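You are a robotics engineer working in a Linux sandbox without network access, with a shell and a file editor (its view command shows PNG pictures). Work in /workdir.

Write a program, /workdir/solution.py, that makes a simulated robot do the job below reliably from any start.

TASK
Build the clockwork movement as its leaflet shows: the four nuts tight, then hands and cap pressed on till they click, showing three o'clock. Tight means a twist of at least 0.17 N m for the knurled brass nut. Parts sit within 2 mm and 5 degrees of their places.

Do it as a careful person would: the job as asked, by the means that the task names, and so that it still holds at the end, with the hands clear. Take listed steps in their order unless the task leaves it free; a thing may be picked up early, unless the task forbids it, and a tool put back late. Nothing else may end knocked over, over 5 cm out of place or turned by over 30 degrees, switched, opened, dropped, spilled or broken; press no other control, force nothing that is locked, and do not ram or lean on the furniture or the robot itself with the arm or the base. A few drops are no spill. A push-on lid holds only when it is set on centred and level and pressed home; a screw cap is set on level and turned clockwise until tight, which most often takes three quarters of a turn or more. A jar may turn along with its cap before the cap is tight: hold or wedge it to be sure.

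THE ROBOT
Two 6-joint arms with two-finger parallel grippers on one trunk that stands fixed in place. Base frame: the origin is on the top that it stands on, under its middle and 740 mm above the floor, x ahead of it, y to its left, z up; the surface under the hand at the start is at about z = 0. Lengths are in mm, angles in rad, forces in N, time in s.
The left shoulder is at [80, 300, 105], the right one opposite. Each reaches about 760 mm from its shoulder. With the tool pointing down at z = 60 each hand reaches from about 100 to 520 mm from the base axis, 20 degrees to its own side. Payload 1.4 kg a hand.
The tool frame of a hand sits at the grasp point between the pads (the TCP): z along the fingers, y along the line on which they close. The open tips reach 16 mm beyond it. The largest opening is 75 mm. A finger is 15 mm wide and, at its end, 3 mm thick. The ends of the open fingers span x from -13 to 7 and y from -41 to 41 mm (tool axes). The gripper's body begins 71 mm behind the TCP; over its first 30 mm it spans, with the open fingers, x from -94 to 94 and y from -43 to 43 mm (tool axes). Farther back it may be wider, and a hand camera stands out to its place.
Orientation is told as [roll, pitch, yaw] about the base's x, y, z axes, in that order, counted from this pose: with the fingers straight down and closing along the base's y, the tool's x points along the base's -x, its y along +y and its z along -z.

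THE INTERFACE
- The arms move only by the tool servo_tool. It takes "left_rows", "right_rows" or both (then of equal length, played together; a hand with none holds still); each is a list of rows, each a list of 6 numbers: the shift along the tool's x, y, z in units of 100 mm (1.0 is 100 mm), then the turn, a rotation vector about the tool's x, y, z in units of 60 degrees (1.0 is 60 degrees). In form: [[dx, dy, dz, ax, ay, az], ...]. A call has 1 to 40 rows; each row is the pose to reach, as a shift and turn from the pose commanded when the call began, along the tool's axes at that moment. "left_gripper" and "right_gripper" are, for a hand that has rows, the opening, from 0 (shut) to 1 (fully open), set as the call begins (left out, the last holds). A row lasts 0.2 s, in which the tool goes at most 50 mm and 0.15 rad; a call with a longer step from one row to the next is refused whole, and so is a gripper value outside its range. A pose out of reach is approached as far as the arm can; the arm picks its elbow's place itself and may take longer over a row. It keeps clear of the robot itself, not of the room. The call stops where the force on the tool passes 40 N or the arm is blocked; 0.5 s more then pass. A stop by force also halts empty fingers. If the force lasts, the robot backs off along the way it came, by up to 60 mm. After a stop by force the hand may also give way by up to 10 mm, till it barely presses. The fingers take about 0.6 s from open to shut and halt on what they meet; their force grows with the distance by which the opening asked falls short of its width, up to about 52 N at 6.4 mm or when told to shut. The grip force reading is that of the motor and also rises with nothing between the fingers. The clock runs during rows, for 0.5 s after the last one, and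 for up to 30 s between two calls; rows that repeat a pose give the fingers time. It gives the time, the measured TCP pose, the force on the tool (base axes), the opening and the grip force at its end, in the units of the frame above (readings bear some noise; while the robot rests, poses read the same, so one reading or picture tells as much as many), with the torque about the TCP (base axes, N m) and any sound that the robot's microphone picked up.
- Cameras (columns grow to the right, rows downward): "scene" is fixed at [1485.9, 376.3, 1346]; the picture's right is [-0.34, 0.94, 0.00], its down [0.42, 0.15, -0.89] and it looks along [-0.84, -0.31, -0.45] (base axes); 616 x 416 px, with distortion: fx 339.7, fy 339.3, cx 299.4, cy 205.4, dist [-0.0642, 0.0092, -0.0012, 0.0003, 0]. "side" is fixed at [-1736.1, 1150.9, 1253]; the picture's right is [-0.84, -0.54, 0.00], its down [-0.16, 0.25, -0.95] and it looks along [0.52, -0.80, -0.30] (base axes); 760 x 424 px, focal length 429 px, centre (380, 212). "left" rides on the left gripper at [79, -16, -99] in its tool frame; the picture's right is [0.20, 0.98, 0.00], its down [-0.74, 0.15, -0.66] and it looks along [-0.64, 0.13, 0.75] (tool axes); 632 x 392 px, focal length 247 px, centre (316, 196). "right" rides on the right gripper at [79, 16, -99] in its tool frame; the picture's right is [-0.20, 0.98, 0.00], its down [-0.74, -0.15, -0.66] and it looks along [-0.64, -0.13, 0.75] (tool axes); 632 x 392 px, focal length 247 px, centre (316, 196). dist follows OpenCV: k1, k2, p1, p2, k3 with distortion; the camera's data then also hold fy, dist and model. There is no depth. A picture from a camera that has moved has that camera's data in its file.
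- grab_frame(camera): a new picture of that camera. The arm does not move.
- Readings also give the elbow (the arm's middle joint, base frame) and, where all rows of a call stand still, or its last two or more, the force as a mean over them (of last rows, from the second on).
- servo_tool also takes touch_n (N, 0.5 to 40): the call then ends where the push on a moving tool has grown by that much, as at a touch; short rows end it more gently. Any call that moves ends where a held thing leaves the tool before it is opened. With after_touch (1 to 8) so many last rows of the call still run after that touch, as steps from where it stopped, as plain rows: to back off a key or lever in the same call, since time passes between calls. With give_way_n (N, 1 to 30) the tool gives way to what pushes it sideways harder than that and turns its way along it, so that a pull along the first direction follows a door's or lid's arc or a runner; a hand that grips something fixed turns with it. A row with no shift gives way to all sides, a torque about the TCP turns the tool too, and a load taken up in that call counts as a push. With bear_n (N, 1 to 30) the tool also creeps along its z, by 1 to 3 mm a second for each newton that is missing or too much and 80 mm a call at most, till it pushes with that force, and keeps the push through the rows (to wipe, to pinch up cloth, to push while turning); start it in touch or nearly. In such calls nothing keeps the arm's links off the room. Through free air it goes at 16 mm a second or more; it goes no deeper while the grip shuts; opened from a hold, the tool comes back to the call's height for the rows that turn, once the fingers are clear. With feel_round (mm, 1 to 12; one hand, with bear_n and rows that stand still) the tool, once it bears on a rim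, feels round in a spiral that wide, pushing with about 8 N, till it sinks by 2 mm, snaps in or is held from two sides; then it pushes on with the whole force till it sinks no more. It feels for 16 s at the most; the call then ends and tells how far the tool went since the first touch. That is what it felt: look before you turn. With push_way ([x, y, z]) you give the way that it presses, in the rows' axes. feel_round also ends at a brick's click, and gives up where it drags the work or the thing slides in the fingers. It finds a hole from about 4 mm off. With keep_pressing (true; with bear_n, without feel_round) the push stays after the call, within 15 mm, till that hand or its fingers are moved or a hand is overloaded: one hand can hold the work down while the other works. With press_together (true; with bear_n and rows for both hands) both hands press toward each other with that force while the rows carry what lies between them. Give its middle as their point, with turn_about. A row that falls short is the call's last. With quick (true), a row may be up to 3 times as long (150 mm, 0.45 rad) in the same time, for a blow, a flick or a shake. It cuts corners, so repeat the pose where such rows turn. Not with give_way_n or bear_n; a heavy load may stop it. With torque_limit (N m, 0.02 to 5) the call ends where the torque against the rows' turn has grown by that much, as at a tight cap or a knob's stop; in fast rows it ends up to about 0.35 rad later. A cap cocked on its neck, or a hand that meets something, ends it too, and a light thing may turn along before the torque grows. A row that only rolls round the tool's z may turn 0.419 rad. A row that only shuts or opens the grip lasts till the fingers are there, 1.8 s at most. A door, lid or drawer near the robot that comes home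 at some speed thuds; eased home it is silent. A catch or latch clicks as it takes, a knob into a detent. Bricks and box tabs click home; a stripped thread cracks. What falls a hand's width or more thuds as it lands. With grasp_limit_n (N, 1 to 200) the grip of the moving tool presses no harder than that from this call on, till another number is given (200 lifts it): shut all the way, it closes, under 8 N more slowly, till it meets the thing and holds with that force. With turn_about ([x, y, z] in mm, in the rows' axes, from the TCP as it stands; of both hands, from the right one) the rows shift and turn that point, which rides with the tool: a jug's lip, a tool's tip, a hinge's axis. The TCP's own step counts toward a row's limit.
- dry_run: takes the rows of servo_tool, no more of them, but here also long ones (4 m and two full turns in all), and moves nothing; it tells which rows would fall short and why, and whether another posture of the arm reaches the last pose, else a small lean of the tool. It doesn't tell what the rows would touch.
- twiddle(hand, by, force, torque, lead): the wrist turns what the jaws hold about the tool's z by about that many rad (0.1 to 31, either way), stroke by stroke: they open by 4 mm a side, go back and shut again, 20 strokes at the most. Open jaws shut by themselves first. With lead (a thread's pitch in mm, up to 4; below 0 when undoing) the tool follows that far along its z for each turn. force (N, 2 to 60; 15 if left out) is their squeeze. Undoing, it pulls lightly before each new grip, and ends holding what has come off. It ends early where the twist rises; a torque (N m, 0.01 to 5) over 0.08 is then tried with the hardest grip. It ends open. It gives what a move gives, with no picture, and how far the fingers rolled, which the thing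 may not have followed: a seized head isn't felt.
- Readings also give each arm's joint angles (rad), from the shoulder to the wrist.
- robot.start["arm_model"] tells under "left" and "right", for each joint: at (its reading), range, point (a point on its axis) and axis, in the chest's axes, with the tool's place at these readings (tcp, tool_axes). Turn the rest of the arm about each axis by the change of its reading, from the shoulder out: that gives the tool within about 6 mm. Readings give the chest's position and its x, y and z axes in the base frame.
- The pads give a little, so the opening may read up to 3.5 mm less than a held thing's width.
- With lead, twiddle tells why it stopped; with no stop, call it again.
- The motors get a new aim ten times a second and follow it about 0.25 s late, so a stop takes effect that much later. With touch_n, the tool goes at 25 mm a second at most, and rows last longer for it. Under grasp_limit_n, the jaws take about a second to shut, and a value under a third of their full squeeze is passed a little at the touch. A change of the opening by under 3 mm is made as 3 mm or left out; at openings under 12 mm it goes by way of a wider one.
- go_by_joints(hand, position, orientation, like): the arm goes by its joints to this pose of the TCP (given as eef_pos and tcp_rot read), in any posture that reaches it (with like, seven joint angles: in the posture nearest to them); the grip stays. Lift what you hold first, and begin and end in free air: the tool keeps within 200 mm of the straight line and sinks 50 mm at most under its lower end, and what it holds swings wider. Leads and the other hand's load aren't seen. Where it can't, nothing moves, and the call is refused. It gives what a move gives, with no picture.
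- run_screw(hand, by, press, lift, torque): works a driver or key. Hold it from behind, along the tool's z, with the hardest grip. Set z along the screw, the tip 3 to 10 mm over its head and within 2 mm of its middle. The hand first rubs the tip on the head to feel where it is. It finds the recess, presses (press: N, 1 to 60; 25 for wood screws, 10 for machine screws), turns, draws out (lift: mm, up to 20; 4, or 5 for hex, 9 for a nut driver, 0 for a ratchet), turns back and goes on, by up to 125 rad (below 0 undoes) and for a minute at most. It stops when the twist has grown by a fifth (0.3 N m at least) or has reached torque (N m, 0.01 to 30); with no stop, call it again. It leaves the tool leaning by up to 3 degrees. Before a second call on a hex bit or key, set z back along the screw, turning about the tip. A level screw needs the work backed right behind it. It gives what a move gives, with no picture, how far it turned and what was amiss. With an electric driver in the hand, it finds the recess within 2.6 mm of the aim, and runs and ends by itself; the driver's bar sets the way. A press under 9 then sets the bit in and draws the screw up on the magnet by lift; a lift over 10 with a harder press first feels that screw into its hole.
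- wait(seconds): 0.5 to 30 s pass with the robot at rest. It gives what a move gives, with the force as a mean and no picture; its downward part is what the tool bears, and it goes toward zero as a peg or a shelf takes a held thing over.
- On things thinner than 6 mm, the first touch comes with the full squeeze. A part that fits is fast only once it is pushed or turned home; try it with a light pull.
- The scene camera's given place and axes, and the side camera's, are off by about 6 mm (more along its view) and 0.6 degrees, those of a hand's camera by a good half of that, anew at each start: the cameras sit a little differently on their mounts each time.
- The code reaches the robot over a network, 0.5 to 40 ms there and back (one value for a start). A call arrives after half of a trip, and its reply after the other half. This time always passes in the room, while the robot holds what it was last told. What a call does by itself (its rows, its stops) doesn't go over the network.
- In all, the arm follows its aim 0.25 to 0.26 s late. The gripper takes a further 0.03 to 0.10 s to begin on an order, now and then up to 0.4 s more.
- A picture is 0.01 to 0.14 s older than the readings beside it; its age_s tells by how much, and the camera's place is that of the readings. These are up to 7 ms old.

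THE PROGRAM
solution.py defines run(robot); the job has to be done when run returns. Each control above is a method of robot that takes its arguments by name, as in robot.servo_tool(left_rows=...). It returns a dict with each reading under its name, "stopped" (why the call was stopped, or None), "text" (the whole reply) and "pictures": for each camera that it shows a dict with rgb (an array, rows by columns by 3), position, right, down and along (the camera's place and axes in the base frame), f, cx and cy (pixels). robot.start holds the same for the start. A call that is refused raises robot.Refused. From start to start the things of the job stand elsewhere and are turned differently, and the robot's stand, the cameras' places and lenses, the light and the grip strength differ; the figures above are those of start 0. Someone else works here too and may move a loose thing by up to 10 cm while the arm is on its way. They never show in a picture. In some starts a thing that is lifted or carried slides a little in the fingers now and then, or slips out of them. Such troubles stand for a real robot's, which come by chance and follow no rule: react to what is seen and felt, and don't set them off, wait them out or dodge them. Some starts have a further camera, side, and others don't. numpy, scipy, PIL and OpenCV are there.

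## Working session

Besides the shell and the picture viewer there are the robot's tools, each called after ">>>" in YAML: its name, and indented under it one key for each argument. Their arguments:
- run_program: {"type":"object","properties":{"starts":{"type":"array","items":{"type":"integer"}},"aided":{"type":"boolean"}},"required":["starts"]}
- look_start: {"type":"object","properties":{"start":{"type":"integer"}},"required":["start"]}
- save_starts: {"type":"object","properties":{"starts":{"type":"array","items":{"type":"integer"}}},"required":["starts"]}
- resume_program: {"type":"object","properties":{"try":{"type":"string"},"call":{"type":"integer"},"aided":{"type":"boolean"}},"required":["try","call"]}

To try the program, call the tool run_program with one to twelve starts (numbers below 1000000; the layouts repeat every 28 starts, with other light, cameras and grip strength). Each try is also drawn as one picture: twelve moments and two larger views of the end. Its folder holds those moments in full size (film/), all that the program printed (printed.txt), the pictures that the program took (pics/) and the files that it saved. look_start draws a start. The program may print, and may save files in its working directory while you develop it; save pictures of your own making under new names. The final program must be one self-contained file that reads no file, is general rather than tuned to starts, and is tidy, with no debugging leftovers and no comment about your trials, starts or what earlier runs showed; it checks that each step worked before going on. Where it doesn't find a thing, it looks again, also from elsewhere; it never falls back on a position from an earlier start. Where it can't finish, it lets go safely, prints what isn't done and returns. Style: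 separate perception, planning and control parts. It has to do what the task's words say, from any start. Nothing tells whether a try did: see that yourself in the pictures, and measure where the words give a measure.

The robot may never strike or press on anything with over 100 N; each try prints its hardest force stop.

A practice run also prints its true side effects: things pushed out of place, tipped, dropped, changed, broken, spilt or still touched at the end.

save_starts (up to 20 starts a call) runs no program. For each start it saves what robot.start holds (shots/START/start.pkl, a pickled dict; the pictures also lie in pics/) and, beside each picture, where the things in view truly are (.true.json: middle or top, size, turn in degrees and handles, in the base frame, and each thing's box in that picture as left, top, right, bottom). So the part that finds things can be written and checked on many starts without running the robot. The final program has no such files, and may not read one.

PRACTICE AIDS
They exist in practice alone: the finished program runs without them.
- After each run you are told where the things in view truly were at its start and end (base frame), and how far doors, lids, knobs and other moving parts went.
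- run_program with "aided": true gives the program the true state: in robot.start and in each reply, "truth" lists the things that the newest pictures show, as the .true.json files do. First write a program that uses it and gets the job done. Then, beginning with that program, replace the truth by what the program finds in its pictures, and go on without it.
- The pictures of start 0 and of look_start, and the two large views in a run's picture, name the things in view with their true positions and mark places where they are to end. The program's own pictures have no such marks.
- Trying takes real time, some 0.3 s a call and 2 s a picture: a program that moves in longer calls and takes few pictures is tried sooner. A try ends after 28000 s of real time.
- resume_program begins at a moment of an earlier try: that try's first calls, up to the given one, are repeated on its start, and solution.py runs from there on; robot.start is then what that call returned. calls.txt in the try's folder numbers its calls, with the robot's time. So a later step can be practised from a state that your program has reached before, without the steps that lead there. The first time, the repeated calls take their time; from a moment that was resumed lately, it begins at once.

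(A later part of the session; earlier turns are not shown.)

```bash
cd /workdir; python3 -c "
import json,pickle
for s in range(28):
    d=json.load(open(f'shots/{s}/pics/000_scene.true.json'))
    p=pickle.load(open(f'shots/{s}/start.pkl','rb'))
    print('==',s, p['left_eef_pos'],p['right_eef_pos'],p['pictures']['scene']['position'], p['pictures']['left']['f'],p['pictures']['left']['rgb'].shape, list(p['pictures']))
    for t in d['things']:
        print('   ',t['name'],t['centre'],t['yaw'],t['size'] if s<3 else '')
" | head -330
```

```text
== 0 [398.9, 296.1, 111.1] [398.6, -296.7, 119.1] [1485.9  376.3 1346. ] 246.9 (392, 632, 3) ['scene', 'right', 'left', 'side']
    clock back plate [326.0, 107.0, 59.0] -92.0 [156.0, 216.0, 118.0]
    great wheel [206.0, 297.0, 37.0] -84.0 [82.0, 82.0, 54.0]
    minute wheel [298.0, 354.0, 37.0] -84.0 [62.0, 62.0, 54.0]
    small wheel [307.0, 261.0, 37.0] -84.0 [52.0, 52.0, 54.0]
    escape wheel [383.0, 361.0, 37.0] -84.0 [40.0, 40.0, 54.0]
    blue steel anchor [392.0, 271.0, 37.0] -84.0 [56.0, 34.0, 54.0]
    clock front plate [394.0, -245.0, 21.0] -98.0 [120.0, 178.0, 15.0]
    clock dial [394.0, -79.0, 6.0] -78.0 [124.0, 133.0, 11.0]
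    plate rest [394.0, -245.0, 7.0] -98.0 [132.0, 100.0, 14.0]
    peg board [291.0, 306.0, 15.0] -84.0 [170.0, 264.0, 30.0]
    wick pin [411.0, 487.0, 66.0] -90.0 [15.0, 15.0, 120.0]
    wick pin block [410.0, 510.0, 20.0] 0.0 [56.0, 100.0, 40.0]
    wick pin [412.0, 535.0, 66.0] -90.0 [15.0, 15.0, 120.0]
    wooden wick bridge [260.0, 490.0, 9.0] -4.0 [152.0, 16.0, 18.0]
    clockwork leaflet [574.0, 95.0, 133.0] -90.0 [420.0, 193.0, 265.0]
    candle mould foot [265.0, 635.0, 13.0] -90.0 [150.0, 80.0, 26.0]
== 1 [398.7, 296.6, 110.3] [398.8, -296.4, 119.0] [1613.5  163.4 1242.4] 246.9 (392, 632, 3) ['scene', 'right', 'left', 'side']
    clock back plate [269.0, 108.0, 59.0] -86.0 [156.0, 216.0, 118.0]
    great wheel [204.0, 340.0, 37.0] -92.0 [82.0, 82.0, 54.0]
    minute wheel [303.0, 384.0, 37.0] -92.0 [62.0, 62.0, 54.0]
    small wheel [300.0, 290.0, 37.0] -92.0 [52.0, 52.0, 54.0]
    escape wheel [389.0, 379.0, 37.0] -92.0 [40.0, 40.0, 54.0]
    blue steel anchor [385.0, 289.0, 37.0] -92.0 [56.0, 34.0, 54.0]
    clock front plate [367.0, -256.0, 21.0] -104.0 [120.0, 178.0, 15.0]
    clock dial [375.0, -74.0, 6.0] -91.0 [124.0, 133.0, 11.0]
    plate rest [367.0, -256.0, 7.0] -104.0 [132.0, 100.0, 14.0]
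    peg board [289.0, 337.0, 15.0] -92.0 [170.0, 264.0, 30.0]
    wick pin [411.0, 487.0, 66.0] -90.0 [15.0, 15.0, 120.0]
    wick pin block [410.0, 510.0, 20.0] 0.0 [56.0, 100.0, 40.0]
    wick pin [412.0, 535.0, 66.0] -90.0 [15.0, 15.0, 120.0]
    wooden wick bridge [260.0, 490.0, 9.0] -4.0 [152.0, 16.0, 18.0]
    clockwork leaflet [574.0, 95.0, 133.0] -90.0 [420.0, 193.0, 265.0]
    candle mould foot [265.0, 635.0, 13.0] -90.0 [150.0, 80.0, 26.0]
== 2 [400.0, 296.9, 110.8] [398.6, -296.8, 118.2] [-1694.6  1131.9  1414.4] 246.9 (392, 632, 3) ['scene', 'right', 'left', 'side']
    clock back plate [292.0, 96.0, 59.0] -92.0 [156.0, 216.0, 118.0]
    great wheel [226.0, 324.0, 37.0] -92.0 [82.0, 82.0, 54.0]
    minute wheel [324.0, 369.0, 37.0] -92.0 [62.0, 62.0, 54.0]
    small wheel [321.0, 275.0, 37.0] -92.0 [52.0, 52.0, 54.0]
    escape wheel [410.0, 364.0, 37.0] -92.0 [40.0, 40.0, 54.0]
    blue steel anchor [407.0, 274.0, 37.0] -92.0 [56.0, 34.0, 54.0]
    clock front plate [434.0, -259.0, 21.0] -102.0 [120.0, 178.0, 15.0]
    clock dial [380.0, -103.0, 6.0] -90.0 [124.0, 133.0, 11.0]
    plate rest [434.0, -259.0, 7.0] -102.0 [132.0, 100.0, 14.0]
    peg board [311.0, 322.0, 15.0] -92.0 [170.0, 264.0, 30.0]
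    wick pin [411.0, 487.0, 66.0] -90.0 [15.0, 15.0, 120.0]
    wick pin block [410.0, 510.0, 20.0] 0.0 [56.0, 100.0, 40.0]
    wick pin [412.0, 535.0, 66.0] -90.0 [15.0, 15.0, 120.0]
    wooden wick bridge [260.0, 490.0, 9.0] -4.0 [152.0, 16.0, 18.0]
    clockwork leaflet [574.0, 95.0, 133.0] -90.0 [420.0, 193.0, 265.0]
    candle mould foot [265.0, 635.0, 13.0] -90.0 [150.0, 80.0, 26.0]
== 3 [393.6, 296.3, 110.9] [398.4, -296.4, 116.9] [-1634.3  1251.4  1030.3] 246.9 (392, 632, 3) ['scene', 'right', 'left', 'side']
    clock back plate [318.0, 111.0, 59.0] -86.0 
    great wheel [180.0, 311.0, 37.0] -92.0 
    minute wheel [279.0, 354.0, 37.0] -92.0 
    small wheel [275.0, 260.0, 37.0] -92.0 
    escape wheel [365.0, 348.0, 37.0] -92.0 
    blue steel anchor [361.0, 258.0, 37.0] -92.0 
    clock front plate [383.0, -248.0, 21.0] -84.0 
    clock dial [380.0, -82.0, 6.0] -83.0 
    plate rest [383.0, -248.0, 7.0] -84.0 
    peg board [265.0, 307.0, 15.0] -92.0 
    wick pin [411.0, 487.0, 66.0] -90.0 
    wick pin block [410.0, 510.0, 20.0] 0.0 
    wick pin [412.0, 535.0, 66.0] -90.0 
    wooden wick bridge [260.0, 490.0, 9.0] -4.0 
    clockwork leaflet [574.0, 95.0, 133.0] -90.0 
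    candle mould foot [265.0, 635.0, 13.0] -90.0 
== 4 [398.2, 296.6, 116.9] [395.1, -296.5, 124.0] [-95.6   2.1 618.7] 246.9 (392, 632, 3) ['scene', 'right', 'left', 'side']
    clock back plate [307.0, 107.0, 59.0] -89.0 
    great wheel [210.0, 303.0, 37.0] -76.0 
    minute wheel [293.0, 372.0, 37.0] -76.0 
    small wheel [316.0, 281.0, 37.0] -76.0 
    escape wheel [377.0, 391.0, 37.0] -76.0 
    blue steel anchor [398.0, 304.0, 37.0] -76.0 
    clock front plate [338.0, -268.0, 21.0] -94.0 
    clock dial [394.0, -79.0, 6.0] -78.0 
    knurled brass nut [130.0, -8.0, 7.0] -111.0 
    knurled brass nut [154.0, -124.0, 7.0] -81.0 
    knurled brass nut [208.0, -200.0, 7.0] -117.0 
    knurled brass nut [121.0, -223.0, 7.0] -52.0 
    short hour hand [244.0, -126.0, 5.0] -80.0 
    long minute hand [230.0, -10.0, 4.0] -76.0 
    domed brass cap [203.0, -88.0, 6.0] -125.0 
    plate rest [338.0, -268.0, 7.0] -94.0 
== 5 [397.7, 296.6, 122.8] [395.3, -296.4, 123.8] [-1056.   1369.5  1317.1] 246.9 (392, 632, 3) ['scene', 'right', 'left', 'side']
    clock back plate [286.0, 105.0, 59.0] -89.0 
    great wheel [215.0, 319.0, 37.0] -81.0 
    minute wheel [304.0, 380.0, 37.0] -81.0 
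    small wheel [318.0, 287.0, 37.0] -81.0 
    escape wheel [389.0, 391.0, 37.0] -81.0 
    blue steel anchor [402.0, 302.0, 37.0] -81.0 
    clock front plate [332.0, -252.0, 21.0] -87.0 
    clock dial [385.0, -72.0, 6.0] -81.0 
    plate rest [332.0, -252.0, 7.0] -87.0 
    peg board [299.0, 332.0, 15.0] -81.0 
    wick pin [411.0, 487.0, 66.0] -90.0 
    wick pin block [410.0, 510.0, 20.0] 0.0 
    wick pin [412.0, 535.0, 66.0] -90.0 
    wooden wick bridge [260.0, 490.0, 9.0] -4.0 
    clockwork leaflet [574.0, 95.0, 133.0] -90.0 
    candle mould foot [265.0, 635.0, 13.0] -90.0 
== 6 [397.6, 295.7, 112.2] [398.5, -296.3, 118.9] [-1449.2  1333.1  1187.3] 246.9 (392, 632, 3) ['scene', 'right', 'left', 'side']
    clock back plate [309.0, 106.0, 59.0] -84.0 
    great wheel [213.0, 342.0, 37.0] -86.0 
    minute wheel [306.0, 395.0, 37.0] -86.0 
    small wheel [312.0, 301.0, 37.0] -86.0 
    escape wheel [392.0, 399.0, 37.0] -86.0 
    blue steel anchor [397.0, 309.0, 37.0] -86.0 
    clock front plate [430.0, -269.0, 21.0] -84.0 
    clock dial [386.0, -75.0, 6.0] -80.0 
    plate rest [430.0, -269.0, 7.0] -84.0 
    peg board [297.0, 348.0, 15.0] -86.0 
    wick pin [411.0, 487.0, 66.0] -90.0 
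    wick pin block [410.0, 510.0, 20.0] 0.0 
    wick pin [412.0, 535.0, 66.0] -90.0 
    wooden wick bridge [260.0, 490.0, 9.0] -4.0 
    clockwork leaflet [574.0, 95.0, 133.0] -90.0 
    candle mould foot [265.0, 635.0, 13.0] -90.0 
== 7 [397.8, 295.9, 112.4] [398.3, -296.6, 119.3] [ -27.3 1283.5 1333.8] 246.9 (392, 632, 3) ['scene', 'right', 'left', 'side']
    clock back plate [309.0, 116.0, 59.0] -90.0 
    great wheel [225.0, 351.0, 37.0] -105.0 
    minute wheel [331.0, 372.0, 37.0] -105.0 
    small wheel [307.0, 281.0, 37.0] -105.0 
    escape wheel [413.0, 348.0, 37.0] -105.0 
    blue steel anchor [390.0, 261.0, 37.0] -105.0 
    clock front plate [428.0, -252.0, 21.0] -96.0 
    clock dial [387.0, -57.0, 6.0] -86.0 
    plate rest [428.0, -252.0, 7.0] -96.0 
    peg board [307.0, 329.0, 15.0] -105.0 
    wick pin [411.0, 487.0, 66.0] -90.0 
    wick pin block [410.0, 510.0, 20.0] 0.0 
    wick pin [412.0, 535.0, 66.0] -90.0 
    wooden wick bridge [260.0, 490.0, 9.0] -4.0 
    clockwork leaflet [574.0, 95.0, 133.0] -90.0 
    candle mould foot [265.0, 635.0, 13.0] -90.0 
== 8 [399.0, 296.2, 110.5] [398.4, -296.3, 117.8] [-92.2   7.9 620.9] 246.9 (392, 632, 3) ['scene', 'right', 'left', 'side']
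    clock back plate [331.0, 100.0, 59.0] -90.0 
    great wheel [238.0, 297.0, 37.0] -87.0 
    minute wheel [332.0, 350.0, 37.0] -87.0 
    small wheel [337.0, 256.0, 37.0] -87.0 
    escape wheel [418.0, 352.0, 37.0] -87.0 
    blue steel anchor [422.0, 262.0, 37.0] -87.0 
    clock front plate [336.0, -269.0, 21.0] -77.0 
    clock dial [396.0, -93.0, 6.0] -82.0 
    knurled brass nut [109.0, -14.0, 7.0] -77.0 
    knurled brass nut [183.0, -99.0, 7.0] -111.0 
    knurled brass nut [130.0, -138.0, 7.0] -72.0 
    knurled brass nut [179.0, -178.0, 7.0] -66.0 
    short hour hand [225.0, -105.0, 5.0] -84.0 
    long minute hand [238.0, -30.0, 4.0] -87.0 
    domed brass cap [196.0, 49.0, 6.0] -92.0 
    peg board [322.0, 302.0, 15.0] -87.0 
== 9 [392.8, 296.7, 115.7] [398.8, -296.3, 118.8] [-941.6 1714.3 1450.6] 246.9 (392, 632, 3) ['scene', 'right', 'left', 'side']
    clock back plate [331.0, 113.0, 59.0] -90.0 
    great wheel [217.0, 339.0, 37.0] -92.0 
    minute wheel [315.0, 383.0, 37.0] -92.0 
    small wheel [312.0, 289.0, 37.0] -92.0 
    escape wheel [401.0, 378.0, 37.0] -92.0 
    blue steel anchor [397.0, 288.0, 37.0] -92.0 
    clock front plate [395.0, -247.0, 21.0] -81.0 
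    clock dial [381.0, -74.0, 6.0] -94.0 
    plate rest [395.0, -247.0, 7.0] -81.0 
    peg board [302.0, 336.0, 15.0] -92.0 
    wick pin [411.0, 487.0, 66.0] -90.0 
    wick pin block [410.0, 510.0, 20.0] 0.0 
    wick pin [412.0, 535.0, 66.0] -90.0 
    wooden wick bridge [260.0, 490.0, 9.0] -4.0 
    clockwork leaflet [574.0, 95.0, 133.0] -90.0 
    candle mould foot [265.0, 635.0, 13.0] -90.0 
== 10 [398.6, 296.4, 109.5] [400.4, -296.0, 116.0] [-1714.   1532.9  1310.9] 246.9 (392, 632, 3) ['scene', 'right', 'left', 'side']
    clock back plate [293.0, 101.0, 59.0] -88.0 
    great wheel [229.0, 308.0, 37.0] -96.0 
    minute wheel [331.0, 344.0, 37.0] -96.0 
    small wheel [320.0, 251.0, 37.0] -96.0 
    escape wheel [416.0, 333.0, 37.0] -96.0 
    blue steel anchor [405.0, 243.0, 37.0] -96.0 
    clock front plate [358.0, -266.0, 21.0] -84.0 
    clock dial [384.0, -83.0, 6.0] -84.0 
    plate rest [358.0, -266.0, 7.0] -84.0 
    peg board [314.0, 299.0, 15.0] -96.0 
    wick pin [411.0, 487.0, 66.0] -90.0 
    wick pin block [410.0, 510.0, 20.0] 0.0 
    wick pin [412.0, 535.0, 66.0] -90.0 
    wooden wick bridge [260.0, 490.0, 9.0] -4.0 
    clockwork leaflet [574.0, 95.0, 133.0] -90.0 
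    candle mould foot [265.0, 635.0, 13.0] -90.0 
== 11 [397.9, 296.2, 112.9] [398.4, -296.4, 120.0] [-290.  1391.2 1014.5] 246.9 (392, 632, 3) ['scene', 'right', 'left', 'side']
    clock back plate [324.0, 102.0, 59.0] -83.0 
    great wheel [236.0, 306.0, 37.0] -89.0 
    minute wheel [332.0, 355.0, 37.0] -89.0 
    small wheel [334.0, 261.0, 37.0] -89.0 
    escape wheel [418.0, 355.0, 37.0] -89.0 
    blue steel anchor [420.0, 265.0, 37.0] -89.0 
    clock front plate [349.0, -272.0, 21.0] -96.0 
    clock dial [382.0, -78.0, 6.0] -89.0 
    plate rest [349.0, -272.0, 7.0] -96.0 
    peg board [321.0, 308.0, 15.0] -89.0 
    wick pin [411.0, 487.0, 66.0] -90.0 
    wick pin block [410.0, 510.0, 20.0] 0.0 
    wick pin [412.0, 535.0, 66.0] -90.0 
    wooden wick bridge [260.0, 490.0, 9.0] -4.0 
    clockwork leaflet [574.0, 95.0, 133.0] -90.0 
    candle mould foot [265.0, 635.0, 13.0] -90.0 
== 12 [397.4, 296.1, 114.7] [396.6, -296.7, 122.2] [-1692.8  1109.5  1288.9] 246.9 (392, 632, 3) ['scene', 'right', 'left', 'side']
    clock back plate [378.0, 61.0, 59.0] -92.0 
    great wheel [217.0, 302.0, 37.0] -102.0 
    minute wheel [322.0, 329.0, 37.0] -102.0 
    small wheel [303.0, 237.0, 37.0] -102.0 
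    escape wheel [406.0, 310.0, 37.0] -102.0 
    blue steel anchor [387.0, 221.0, 37.0] -102.0 
    clock front plate [448.0, -302.0, 21.0] -91.0 
    clock dial [439.0, -116.0, 6.0] -85.0 
    plate rest [448.0, -302.0, 7.0] -91.0 
    peg board [301.0, 285.0, 15.0] -102.0 
    wick pin [461.0, 437.0, 66.0] -90.0 
    wooden wick bridge [310.0, 440.0, 9.0] -4.0 
    wick pin block [460.0, 460.0, 20.0] 0.0 
    wick pin [462.0, 485.0, 66.0] -90.0 
    candle mould foot [315.0, 585.0, 13.0] -90.0 
    clockwork leaflet [624.0, 45.0, 133.0] -90.0 
== 13 [396.7, 296.1, 118.6] [398.4, -296.6, 118.8] [-1737.9  1199.2  1044.7] 246.9 (392, 632, 3) ['scene', 'right', 'left', 'side']
    clock back plate [295.0, 90.0, 59.0] -90.0 
    great wheel [229.0, 290.0, 37.0] -82.0 
    minute wheel [318.0, 351.0, 37.0] -82.0 
    small wheel [332.0, 258.0, 37.0] -82.0 
    escape wheel [404.0, 361.0, 37.0] -82.0 
    blue steel anchor [416.0, 272.0, 37.0] -82.0 
    clock front plate [372.0, -250.0, 21.0] -85.0 
    clock dial [390.0, -79.0, 6.0] -79.0 
    plate rest [372.0, -250.0, 7.0] -85.0 
    peg board [313.0, 302.0, 15.0] -82.0 
    wick pin [411.0, 487.0, 66.0] -90.0 
    wick pin block [410.0, 510.0, 20.0] 0.0 
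    wick pin [412.0, 535.0, 66.0] -90.0 
    wooden wick bridge [260.0, 490.0, 9.0] -4.0 
    clockwork leaflet [574.0, 95.0, 133.0] -90.0 
    candle mould foot [265.0, 635.0, 13.0] -90.0 
== 14 [398.5, 296.4, 124.1] [395.1, -296.6, 122.9] [-1343.6  1316.   1283.7] 246.9 (392, 632, 3) ['scene', 'right', 'left', 'side']
    clock back plate [293.0, 112.0, 59.0] -85.0 
    great wheel [231.0, 313.0, 37.0] -87.0 
    minute wheel [325.0, 365.0, 37.0] -87.0 
    small wheel [330.0, 271.0, 37.0] -87.0 
    escape wheel [411.0, 368.0, 37.0] -87.0 
    blue steel anchor [415.0, 279.0, 37.0] -87.0 
    clock front plate [427.0, -256.0, 21.0] -111.0 
    clock dial [383.0, -68.0, 6.0] -81.0 
    plate rest [427.0, -256.0, 7.0] -111.0 
    peg board [316.0, 318.0, 15.0] -87.0 
    wick pin [411.0, 487.0, 66.0] -90.0 
    wick pin block [410.0, 510.0, 20.0] 0.0 
    wick pin [412.0, 535.0, 66.0] -90.0 
    wooden wick bridge [260.0, 490.0, 9.0] -4.0 
    clockwork leaflet [574.0, 95.0, 133.0] -90.0 
    candle mould foot [265.0, 635.0, 13.0] -90.0 
== 15 [398.1, 296.2, 123.8] [395.9, -296.2, 124.6] [1445.8 -209.2 1116.6] 246.9 (392, 632, 3) ['scene', 'right', 'left', 'side']
    clock back plate [332.0, 114.0, 59.0] -92.0 
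    great wheel [269.0, 309.0, 37.0] -89.0 
    minute wheel [365.0, 358.0, 37.0] -89.0 
    small wheel [367.0, 264.0, 37.0] -89.0 
    escape wheel [451.0, 357.0, 37.0] -89.0 
    blue steel anchor [452.0, 267.0, 37.0] -89.0 
    clock front plate [456.0, -257.0, 21.0] -87.0 
    clock dial [431.0, -77.0, 6.0] -82.0 
    knurled brass nut [244.0, -91.0, 7.0] -126.0 
    peg board [354.0, 310.0, 15.0] -89.0 
    plate rest [456.0, -257.0, 7.0] -87.0 
    wick pin [461.0, 487.0, 66.0] -90.0 
    wooden wick bridge [310.0, 490.0, 9.0] -4.0 
    wick pin block [460.0, 510.0, 20.0] 0.0 
    wick pin [462.0, 535.0, 66.0] -90.0 
    clockwork leaflet [624.0, 95.0, 133.0] -90.0 
== 16 [398.3, 296.0, 112.1] [398.5, -296.5, 118.9] [-1319.3  1671.1  1403.1] 246.9 (392, 632, 3) ['scene', 'right', 'left', 'side']
    clock back plate [312.0, 108.0, 59.0] -88.0 
    great wheel [216.0, 323.0, 37.0] -83.0 
    minute wheel [307.0, 381.0, 37.0] -83.0 
    small wheel [318.0, 288.0, 37.0] -83.0 
    escape wheel [393.0, 389.0, 37.0] -83.0 
    blue steel anchor [402.0, 300.0, 37.0] -83.0 
    clock front plate [407.0, -248.0, 21.0] -88.0 
    clock dial [377.0, -78.0, 6.0] -83.0 
    plate rest [407.0, -248.0, 7.0] -88.0 
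    peg board [300.0, 333.0, 15.0] -83.0 
    wick pin [411.0, 487.0, 66.0] -90.0 
    wick pin block [410.0, 510.0, 20.0] 0.0 
    wick pin [412.0, 535.0, 66.0] -90.0 
    wooden wick bridge [260.0, 490.0, 9.0] -4.0 
    clockwork leaflet [574.0, 95.0, 133.0] -90.0 
    candle mould foot [265.0, 635.0, 13.0] -90.0 
== 17 [398.2, 296.8, 111.2] [398.4, -296.0, 117.1] [-1501.9  1303.4  1205.7] 246.9 (392, 632, 3) ['scene', 'right', 'left', 'side']
    clock back plate [340.0, 105.0, 59.0] -84.0 
    great wheel [235.0, 347.0, 37.0] -89.0 
    minute wheel [331.0, 396.0, 37.0] -89.0 
    small wheel [333.0, 302.0, 37.0] -89.0 
    escape wheel [417.0, 396.0, 37.0] -89.0 
    blue steel anchor [418.0, 306.0, 37.0] -89.0 
    clock front plate [390.0, -257.0, 21.0] -108.0 
    clock dial [388.0, -86.0, 6.0] -83.0 
    plate rest [390.0, -257.0, 7.0] -108.0 
    peg board [320.0, 349.0, 15.0] -89.0 
    wick pin [411.0, 487.0, 66.0] -90.0 
    wick pin block [410.0, 510.0, 20.0] 0.0 
    wick pin [412.0, 535.0, 66.0] -90.0 
    wooden wick bridge [260.0, 490.0, 9.0] -4.0 
    clockwork leaflet [574.0, 95.0, 133.0] -90.0 
    candle mould foot [265.0, 635.0, 13.0] -90.0 
== 18 [398.1, 296.3, 112.5] [398.3, -296.4, 119.5] [-1400.3  1242.1  1485.9] 246.9 (392, 632, 3) ['scene', 'right', 'left', 'side']
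    clock back plate [291.0, 105.0, 59.0] -82.0 
    great wheel [218.0, 331.0, 37.0] -86.0 
    minute wheel [312.0, 384.0, 37.0] -86.0 
    small wheel [318.0, 290.0, 37.0] -86.0 
    escape wheel [398.0, 387.0, 37.0] -86.0 
    blue steel anchor [403.0, 297.0, 37.0] -86.0 
    clock front plate [430.0, -263.0, 21.0] -65.0 
    clock dial [379.0, -82.0, 6.0] -86.0 
    plate rest [430.0, -263.0, 7.0] -65.0 
    peg board [303.0, 336.0, 15.0] -86.0 
    wick pin [411.0, 487.0, 66.0] -90.0 
    wick pin block [410.0, 510.0, 20.0] 0.0 
    wick pin [412.0, 535.0, 66.0] -90.0 
    wooden wick bridge [260.0, 490.0, 9.0] -4.0 
    clockwork leaflet [574.0, 95.0, 133.0] -90.0 
    candle mould foot [265.0, 635.0, 13.0] -90.0 
== 19 [398.2, 296.5, 112.3] [399.1, -296.8, 119.1] [1488.2 -454.  1017. ] 246.9 (392, 632, 3) ['scene', 'right', 'left', 'side']
    clock back plate [326.0, 59.0, 59.0] -94.0 
    great wheel [261.0, 266.0, 37.0] -91.0 
    minute wheel [359.0, 312.0, 37.0] -91.0 
    small wheel [358.0, 218.0, 37.0] -91.0 
    escape wheel [445.0, 309.0, 37.0] -91.0 
    blue steel anchor [443.0, 219.0, 37.0] -91.0 
```

>>> look_start:
  start: 4

```text
time_s: 0.0
left_eef_pos: [398.2, 296.6, 116.9]
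left_tcp_rot: [-0.005, 0.014, 0.002]
left_contact_force: [0.5, 0.5, -0.8]
left_moment: [-0.03, 0.02, 0.01]
left_width: 75.0
left_finger_force: 0.1
left_joint angles: [0.007, 0.445, 0.0, 1.312, 1.398, 1.566, 0.007]
left_elbow: [193.9, 299.0, 343.1]
right_eef_pos: [395.1, -296.5, 124.0]
right_tcp_rot: [0.005, 0.042, -0.002]
right_contact_force: [0.1, -0.3, -0.3]
right_moment: [0.0, 0.0, -0.01]
right_width: 75.0
right_finger_force: 0.1
right_joint angles: [0.007, 0.461, 0.0, 1.267, 1.454, 1.566, 0.009]
right_elbow: [198.0, -298.9, 341.1]
chest position: [-0.1, -0.0, 105.0]
chest axes: [[1.0, 0.0, 0.0], [0.0, 1.0, 0.0], [0.0, 0.0, 1.0]]
head pan, tilt: [0.031, 1.119]
pictures: runs/003_start4/pics/000_scene.png, runs/003_start4/pics/000_right.png, runs/003_start4/pics/000_left.png, runs/003_start4/pics/000_side.png
```

```bash
cd /workdir; python3 -c "
import json,pickle
for s in range(19,28):
    d=json.load(open(f'shots/{s}/pics/000_scene.true.json'))
    p=pickle.load(open(f'shots/{s}/start.pkl','rb'))
    print('==',s, p['pictures']['scene']['position'], p['chest position'], '; '.join(f\"{t['name'][-11:]} {t['centre'][:2]} {t['yaw']}\" for t in d['things'] if 'wick' not in t['name'] and 'wheel' not in t['name']))
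d=json.load(open(f'shots/4/pics/000_scene.true.json'))
for t in d['things']: print(t)
"; python3 -c "
from PIL import Image
im=Image.open('/workdir/shots/4/pics/000_scene.png'); im.resize((im.width*2,im.height*2),Image.LANCZOS).save('/tmp/a.png')"
```

```text
== 19 [1488.2 -454.  1017. ] [-0.1, 0.0, 104.9]  back plate [326.0, 59.0] -94.0; teel anchor [443.0, 219.0] -91.0; front plate [405.0, -310.0] -65.0; clock dial [444.0, -129.0] -78.0; plate rest [405.0, -310.0] -65.0; peg board [346.0, 265.0] -91.0;  mould foot [315.0, 585.0] -90.0; ork leaflet [624.0, 45.0] -90.0
== 20 [-1019.7  1760.9  1260.8] [-0.0, 0.0, 105.0]  back plate [341.0, 105.0] -85.0; teel anchor [372.0, 301.0] -81.0; front plate [397.0, -259.0] -102.0; clock dial [384.0, -82.0] -74.0; plate rest [397.0, -259.0] -102.0; peg board [269.0, 331.0] -81.0; ork leaflet [574.0, 95.0] -90.0;  mould foot [265.0, 635.0] -90.0
== 21 [-1218.2  1345.3  1265.7] [-0.1, 0.0, 105.1]  back plate [273.0, 108.0] -85.0; teel anchor [410.0, 259.0] -96.0; front plate [407.0, -260.0] -79.0; clock dial [378.0, -88.0] -82.0; plate rest [407.0, -260.0] -79.0; peg board [319.0, 315.0] -96.0; ork leaflet [574.0, 95.0] -90.0;  mould foot [265.0, 635.0] -90.0
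== 22 [-618.3 1802.1 1119.2] [-0.2, -0.0, 105.2]  back plate [302.0, 105.0] -81.0; teel anchor [420.0, 303.0] -86.0; front plate [383.0, -257.0] -89.0; clock dial [389.0, -97.0] -83.0; plate rest [383.0, -257.0] -89.0; peg board [320.0, 341.0] -86.0; ork leaflet [574.0, 95.0] -90.0;  mould foot [265.0, 635.0] -90.0
== 23 [-1646.4  1160.5  1131. ] [-0.1, -0.1, 104.8]  back plate [384.0, 70.0] -89.0; teel anchor [382.0, 222.0] -91.0; front plate [432.0, -300.0] -86.0; clock dial [444.0, -130.0] -81.0; plate rest [432.0, -300.0] -86.0; peg board [286.0, 269.0] -91.0;  mould foot [315.0, 585.0] -90.0; ork leaflet [624.0, 45.0] -90.0
== 24 [-1429.3 -3297.9  1027.7] [-0.1, 0.1, 105.1]  back plate [382.0, 61.0] -88.0; teel anchor [404.0, 202.0] -91.0; front plate [462.0, -302.0] -106.0; clock dial [425.0, -128.0] -89.0; d brass nut [315.0, -240.0] -87.0; d brass nut [264.0, -240.0] -67.0; plate rest [462.0, -302.0] -106.0; peg board [307.0, 249.0] -91.0
== 25 [-1043.2  1425.9  1175.3] [-0.1, 0.2, 104.8]  back plate [285.0, 101.0] -94.0; teel anchor [392.0, 289.0] -87.0; front plate [450.0, -256.0] -81.0; clock dial [394.0, -79.0] -78.0; plate rest [450.0, -256.0] -81.0; peg board [292.0, 329.0] -87.0; ork leaflet [574.0, 95.0] -90.0;  mould foot [265.0, 635.0] -90.0
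== 26 [-102.3    6.3  613.7] [-0.0, -0.0, 104.9]  back plate [288.0, 113.0] -90.0; teel anchor [423.0, 275.0] -87.0; front plate [416.0, -258.0] -68.0; clock dial [391.0, -86.0] -86.0; d brass nut [127.0, -67.0] -74.0; d brass nut [238.0, -220.0] -118.0; d brass nut [107.0, -179.0] -127.0; d brass nut [183.0, -284.0] -123.0; t hour hand [224.0, -94.0] -59.0; minute hand [236.0, -27.0] -124.0; d brass cap [169.0, -51.0] -58.0; plate rest [416.0, -258.0] -68.0
== 27 [-1613.6  1553.4  1398.7] [0.1, 0.0, 104.9]  back plate [322.0, 95.0] -91.0; teel anchor [373.0, 243.0] -97.0; front plate [409.0, -266.0] -77.0; clock dial [383.0, -73.0] -85.0; plate rest [409.0, -266.0] -77.0; peg board [282.0, 300.0] -97.0; ork leaflet [574.0, 95.0] -90.0;  mould foot [265.0, 635.0] -90.0
{'name': 'clock back plate', 'centre': [307.0, 107.0, 59.0], 'size': [156.0, 216.0, 118.0], 'yaw': -89.0, 'tilt': 0, 'foot_top_z': [0.0, 119.0], 'box': [230, 119, 295, 204]}
{'name': 'great wheel', 'centre': [210.0, 303.0, 37.0], 'size': [82.0, 82.0, 54.0], 'yaw': -76.0, 'tilt': 0, 'foot_top_z': [10.0, 64.0], 'box': [166, 179, 200, 209]}
{'name': 'minute wheel', 'centre': [293.0, 372.0, 37.0], 'size': [62.0, 62.0, 54.0], 'yaw': -76.0, 'tilt': 0, 'foot_top_z': [10.0, 64.0], 'box': [150, 154, 175, 175]}
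{'name': 'small wheel', 'centre': [316.0, 281.0, 37.0], 'size': [52.0, 52.0, 54.0], 'yaw': -76.0, 'tilt': 0, 'foot_top_z': [10.0, 64.0], 'box': [187, 147, 208, 164]}
{'name': 'escape wheel', 'centre': [377.0, 391.0, 37.0], 'size': [40.0, 40.0, 54.0], 'yaw': -76.0, 'tilt': 0, 'foot_top_z': [10.0, 64.0], 'box': [154, 128, 169, 145]}
{'name': 'blue steel anchor', 'centre': [398.0, 304.0, 37.0], 'size': [56.0, 34.0, 54.0], 'yaw': -76.0, 'tilt': 0, 'foot_top_z': [10.0, 64.0], 'box': [184, 120, 205, 136]}
{'name': 'clock front plate', 'centre': [338.0, -268.0, 21.0], 'size': [120.0, 178.0, 15.0], 'yaw': -94.0, 'tilt': 0, 'foot_top_z': [14.0, 29.0], 'box': [381, 130, 430, 189]}
{'name': 'clock dial', 'centre': [394.0, -79.0, 6.0], 'size': [124.0, 133.0, 11.0], 'yaw': -78.0, 'tilt': 0, 'foot_top_z': [0.0, 11.0], 'box': [311, 122, 356, 160]}
{'name': 'knurled brass nut', 'centre': [130.0, -8.0, 7.0], 'size': [25.0, 25.0, 13.0], 'yaw': -111.0, 'tilt': 0, 'foot_top_z': [0.0, 13.0], 'box': [301, 224, 311, 235]}
{'name': 'knurled brass nut', 'centre': [154.0, -124.0, 7.0], 'size': [25.0, 25.0, 13.0], 'yaw': -81.0, 'tilt': 0, 'foot_top_z': [0.0, 13.0], 'box': [349, 215, 360, 227]}
{'name': 'knurled brass nut', 'centre': [208.0, -200.0, 7.0], 'size': [25.0, 25.0, 13.0], 'yaw': -117.0, 'tilt': 0, 'foot_top_z': [0.0, 13.0], 'box': [378, 196, 389, 207]}
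{'name': 'knurled brass nut', 'centre': [121.0, -223.0, 7.0], 'size': [25.0, 25.0, 13.0], 'yaw': -52.0, 'tilt': 0, 'foot_top_z': [0.0, 13.0], 'box': [391, 229, 403, 240]}
{'name': 'short hour hand', 'centre': [244.0, -126.0, 5.0], 'size': [49.0, 16.0, 9.0], 'yaw': -80.0, 'tilt': 0, 'foot_top_z': [0.0, 9.0], 'box': [344, 187, 362, 193]}
{'name': 'long minute hand', 'centre': [230.0, -10.0, 4.0], 'size': [14.0, 65.0, 9.0], 'yaw': -76.0, 'tilt': 1, 'foot_top_z': [-1.0, 9.0], 'box': [305, 182, 313, 204]}
{'name': 'domed brass cap', 'centre': [203.0, -88.0, 6.0], 'size': [14.0, 14.0, 12.0], 'yaw': -125.0, 'tilt': 0, 'foot_top_z': [0.0, 13.0], 'box': [335, 200, 342, 206]}
{'name': 'plate rest', 'centre': [338.0, -268.0, 7.0], 'size': [132.0, 100.0, 14.0], 'yaw': -94.0, 'tilt': 0, 'foot_top_z': [0.0, 14.0], 'box': [378, 141, 430, 178]}
```

View /tmp/a.png

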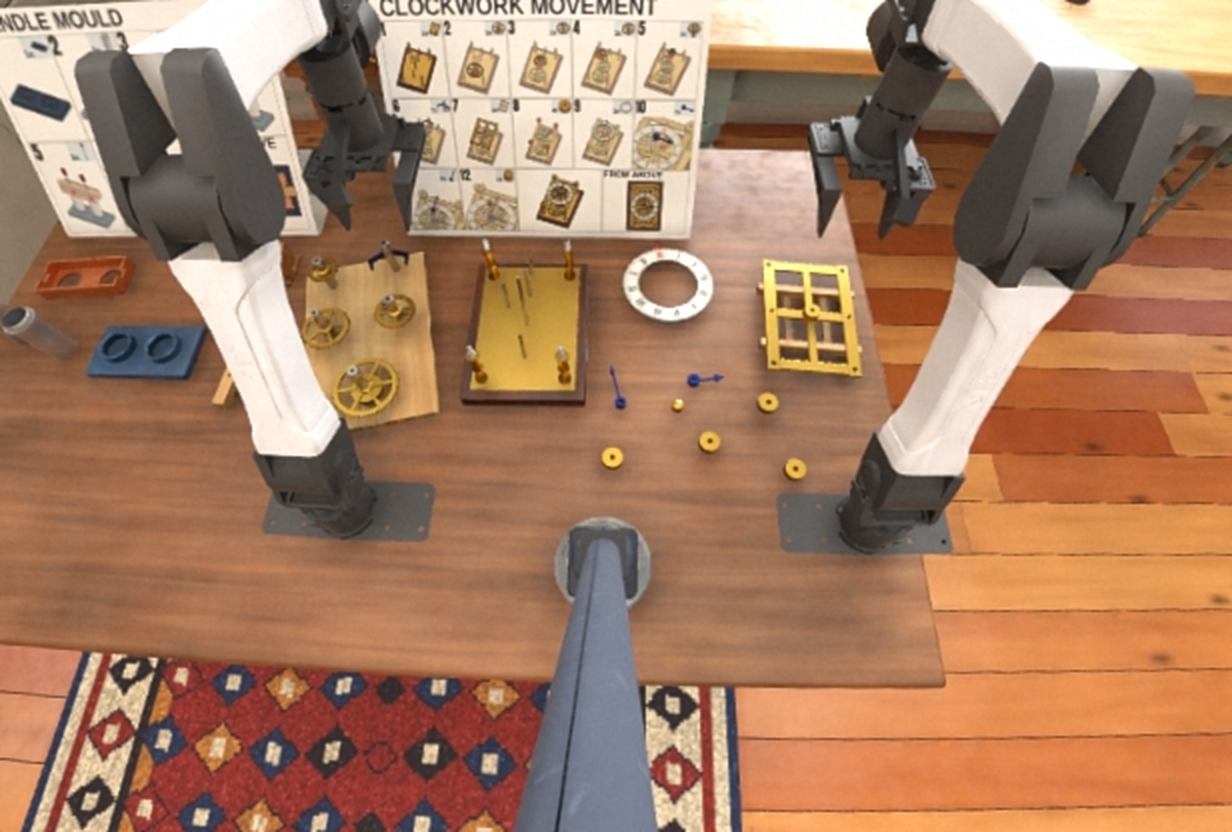

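```bash
cd /workdir; ls runs runs/*; python3 -c "
from PIL import Image
im=Image.open('/workdir/runs/003_start4/pics/000_scene.png'); im.resize((im.width*2,im.height*2),Image.LANCZOS).save('/tmp/a.png')"
```

```text
runs:
003_start4

runs/003_start4:
pics
```

View /tmp/a.png

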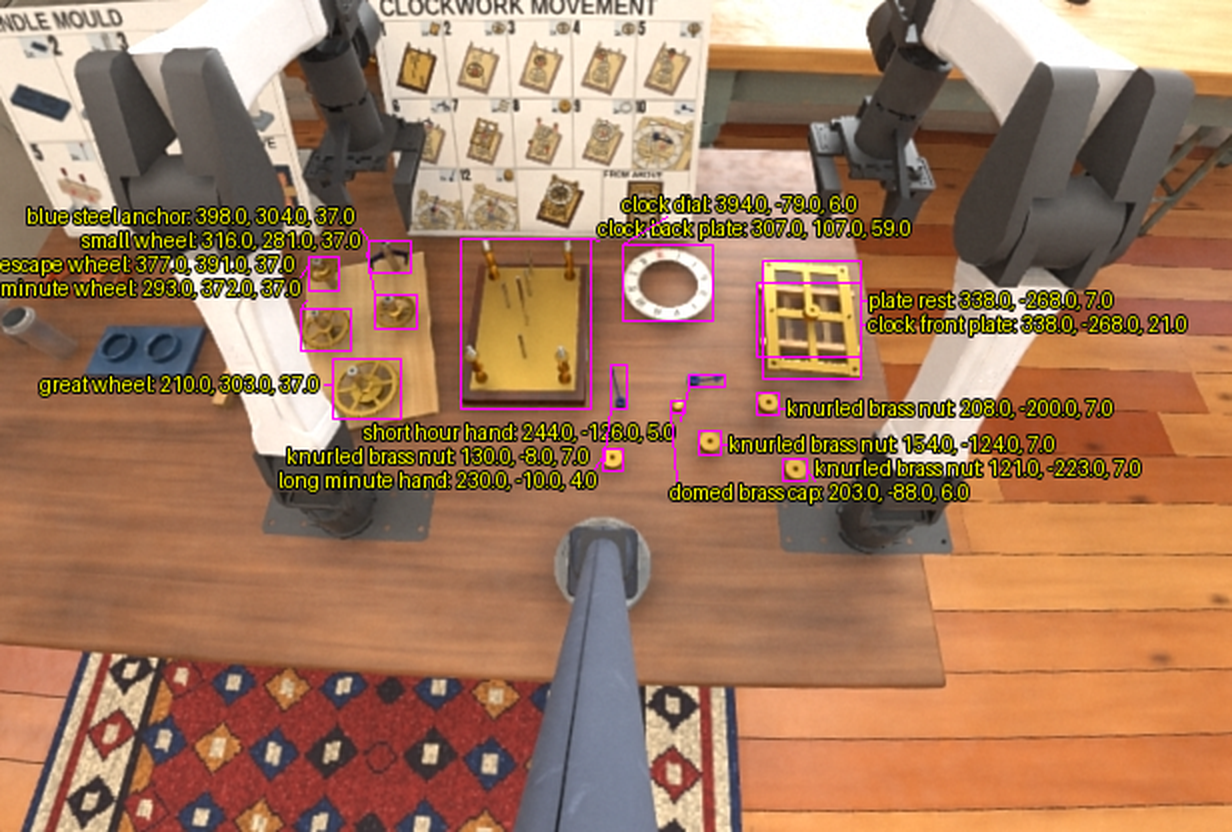

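```bash
mkdir -p /workdir/dev; cd /workdir; cat > dev/lib0.py <<'EOF'
import numpy as np, pickle, time
from scipy.spatial.transform import Rotation as Rot
R0 = np.diag([-1.0, 1.0, -1.0])
def rpy(r=0,p=0,y=0): return Rot.from_euler('xyz',[r,p,y]).as_matrix() @ R0
def to_rpy(R): return Rot.from_matrix(R @ R0.T).as_euler('xyz')
LOG=[]
class Arm:
    def __init__(s, robot, side):
        s.robot, s.side = robot, side
        s.take(robot.start); s.cp, s.cR = s.p.copy(), s.R.copy()
    def take(s, r):
        s.r=r
        s.p=np.array(r[s.side+'_eef_pos']); s.R=rpy(*r[s.side+'_tcp_rot'])
    def go(s, p, R, step=35., astep=0.12, hold=1, **kw):
        d=s.cR.T@(np.array(p,float)-s.cp); w=Rot.from_matrix(s.cR.T@R).as_rotvec()
        n=int(max(1,np.ceil(np.linalg.norm(d)/step),np.ceil(np.linalg.norm(w)/astep)))
        rows=[list(np.r_[d*k/n/100,w*k/n/(np.pi/3)]) for k in range(1,n+1)]
        rows+= [rows[-1]]*hold
        r=s.robot.servo_tool(**{s.side+'_rows':rows},**kw)
        s.take(r); s.cp,s.cR=np.array(p,float),R
        print(s.side,'go',np.round(p,1),np.round(to_rpy(R),3),'->',s.p,r[s.side+'_tcp_rot'],r['stopped'],r[s.side+'_contact_force'],r[s.side+'_joint angles'],list(r['pictures']))
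        return r
    def snap(s,name=''):
        r=s.robot.grab_frame(camera=s.side)
        LOG.append(dict(name=name,side=s.side,move=s.r,reply=r))
        return r
def save(): pickle.dump(LOG,open('log.pkl','wb'))
EOF
cat dev/lib0.py > solution.py; cat >> solution.py <<'EOF'
def run(robot):
    L=Arm(robot,'left'); Rr=Arm(robot,'right')
    r=L.go([380,250,200],rpy(0,0,0)); print(r['text']); print([k for k in r])
    g=L.snap('a'); print(g['text']); print([k for k in g])
    for z,x,p in [(230,440,-0.35),(150,410,-0.35)]:
        ys=[230,160,95,30] if z>200 else [30,95,160,230]
        for y in ys:
            L.go([x,y,z+ (10 if z<200 else 0)],rpy(0,p,0)); L.snap('leaf')
    L.go([330,250,220],rpy(0,0,0))
    Rr.go([380,-200,230],rpy(0,0,0))
    for z,x,p in [(230,440,-0.35),(160,410,-0.35)]:
        for y in [-60,0]:
            Rr.go([x,y,z],rpy(0,p,0)); Rr.snap('leaf')
    save()
EOF
```

```text
(no output)
```

>>> run_program:
  starts: [4]
  aided: true

```text
start 4: the program ran to its end; ended at 18 s after 28 calls; force stops 0; side effects: none; picture: runs/004_start4/film.png
truly, at the start (base frame, mm): clock back plate middle [307.0, 107.0, 59.0], turned -89.0 degrees; great wheel middle [210.0, 303.0, 37.0], turned -76.0 degrees; minute wheel middle [293.0, 372.0, 37.0], turned -76.0 degrees; small wheel middle [316.0, 281.0, 37.0], turned -76.0 degrees; escape wheel middle [377.0, 391.0, 37.0], turned -76.0 degrees; blue steel anchor middle [398.0, 304.0, 37.0], turned -76.0 degrees; clock front plate middle [338.0, -268.0, 21.0], turned -94.0 degrees; clock dial middle [394.0, -79.0, 6.0], turned -78.0 degrees; knurled brass nut middle [130.0, -8.0, 7.0], turned -111.0 degrees; knurled brass nut middle [154.0, -124.0, 7.0], turned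 -81.0 degrees; knurled brass nut middle [208.0, -200.0, 7.0], turned -117.0 degrees; knurled brass nut middle [121.0, -223.0, 7.0], turned -52.0 degrees; short hour hand middle [244.0, -126.0, 5.0], turned -80.0 degrees; long minute hand middle [230.0, -10.0, 4.0], turned -76.0 degrees; domed brass cap middle [203.0, -88.0, 6.0], turned -125.0 degrees; plate rest middle [338.0, -268.0, 7.0], turned -94.0 degrees
truly, at the end (base frame, mm): clock back plate middle [307.0, 107.0, 59.0], turned -89.0 degrees; great wheel middle [210.0, 303.0, 37.0], turned -76.0 degrees; minute wheel middle [293.0, 372.0, 37.0], turned -76.0 degrees; small wheel middle [316.0, 281.0, 37.0], turned -76.0 degrees; escape wheel middle [377.0, 391.0, 37.0], turned -76.0 degrees; blue steel anchor middle [398.0, 304.0, 37.0], turned -76.0 degrees; clock front plate middle [338.0, -268.0, 21.0], turned -94.0 degrees; clock dial middle [394.0, -79.0, 6.0], turned -78.0 degrees; knurled brass nut middle [130.0, -8.0, 7.0], turned -111.0 degrees; knurled brass nut middle [154.0, -124.0, 7.0], turned -81.0 degrees; knurled brass nut middle [208.0, -200.0, 7.0], turned -117.0 degrees; knurled brass nut middle [121.0, -223.0, 7.0], turned -52.0 degrees; short hour hand middle [244.0, -126.0, 5.0], turned -80.0 degrees; long minute hand middle [230.0, -10.0, 4.0], turned -76.0 degrees; domed brass cap middle [203.0, -88.0, 6.0], turned -125.0 degrees; peg board middle [293.0, 324.0, 15.0], turned -76.0 degrees
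ight_width', 'right_finger_force', 'right_joint angles', 'right_elbow', "left joints allow a turn about the tool's z of", 'chest position', 'chest axes', 'head pan, tilt', 'truth', 'pictures']
taken
['stopped', 'text', 'taken', 'truth', 'pictures']
left go [440 230 230] [ 0.   -0.35  0.  ] -> [447.8 253.7 183.9] [-0.007, -0.34, -0.004] None [0.2, 0.4, 0.9] [0.12, 0.349, 0.0, 1.173, 1.281, 1.602, 0.11] []
left go [440 160 230] [ 0.   -0.35  0.  ] -> [448.1 184.3 187.1] [-0.011, -0.351, -0.003] None [-1.2, 0.2, -0.9] [0.297, 0.412, 0.0, 1.072, 1.319, 1.662, 0.278] []
left go [440  95 230] [ 0.   -0.35  0.  ] -> [448.  119.4 187. ] [-0.011, -0.353, -0.003] None [-1.2, -0.2, -0.1] [0.449, 0.543, 0.0, 0.873, 1.401, 1.709, 0.421] []
left go [440  30 230] [ 0.   -0.35  0.  ] -> [450.6  69.6 187.2] [-0.019, -0.363, 0.0] None [-3.1, 1.5, -2.3] [0.546, 0.716, 0.0, 0.581, 1.522, 1.74, 0.517] []
left go [410  30 160] [ 0.   -0.35  0.  ] -> [417.7  71.1 113. ] [-0.003, -0.339, -0.003] None [2.0, -1.6, 0.5] [0.586, 0.473, 0.0, 1.276, 1.105, 1.752, 0.555] []
left go [410  95 160] [ 0.   -0.35  0.  ] -> [417.5 136.  112.6] [0.005, -0.342, 0.0] None [0.7, -1.2, 0.3] [0.449, 0.332, 0.0, 1.478, 1.023, 1.723, 0.426] []
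left go [410 160 160] [ 0.   -0.35  0.  ] -> [418.2 201.  112. ] [0.004, -0.34, 0.0] None [1.9, 0.2, 0.7] [0.283, 0.237, 0.0, 1.604, 0.972, 1.669, 0.267] []
left go [410 230 160] [ 0.   -0.35  0.  ] -> [418.2 270.9 112.3] [0.002, -0.34, 0.002] None [0.0, -0.1, 0.0] [0.086, 0.187, 0.0, 1.667, 0.949, 1.602, 0.082] []
left go [330 250 220] [0. 0. 0.] -> [337.6 291.2 173.8] [0.002, -0.005, 0.001] None [-1.2, 0.5, -2.0] [0.028, 0.204, 0.0, 1.405, 1.527, 1.573, 0.03] []
right go [ 380 -200  230] [0. 0. 0.] -> [ 391.9 -274.5  144. ] [0.004, 0.035, 0.0] None [1.1, 0.6, -0.8] [0.065, 0.454, 0.0, 1.196, 1.525, 1.564, 0.065] []
right go [440 -60 230] [ 0.   -0.35  0.  ] -> [ 450.5 -134.7  146.8] [0.005, -0.318, 0.003] None [-0.4, -0.3, -0.6] [0.408, 0.499, 0.0, 1.101, 1.246, 1.689, 0.386] []
right go [440   0 230] [ 0.   -0.35  0.  ] -> [450.8 -73.9 147.7] [0.009, -0.323, 0.004] None [-0.2, -0.1, -0.1] [0.534, 0.649, 0.0, 0.859, 1.349, 1.724, 0.508] []
right go [410 -60 160] [ 0.   -0.35  0.  ] -> [ 419.7 -132.6   75.1] [-0.002, -0.321, 0.0] None [0.5, 0.0, 0.9] [0.449, 0.374, 0.0, 1.569, 0.909, 1.71, 0.429] []
right go [410   0 160] [ 0.   -0.35  0.  ] -> [418.3 -73.6  77. ] [0.009, -0.323, 0.002] None [-0.6, -1.1, -0.5] [0.574, 0.48, 0.0, 1.408, 0.976, 1.737, 0.548] []
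```

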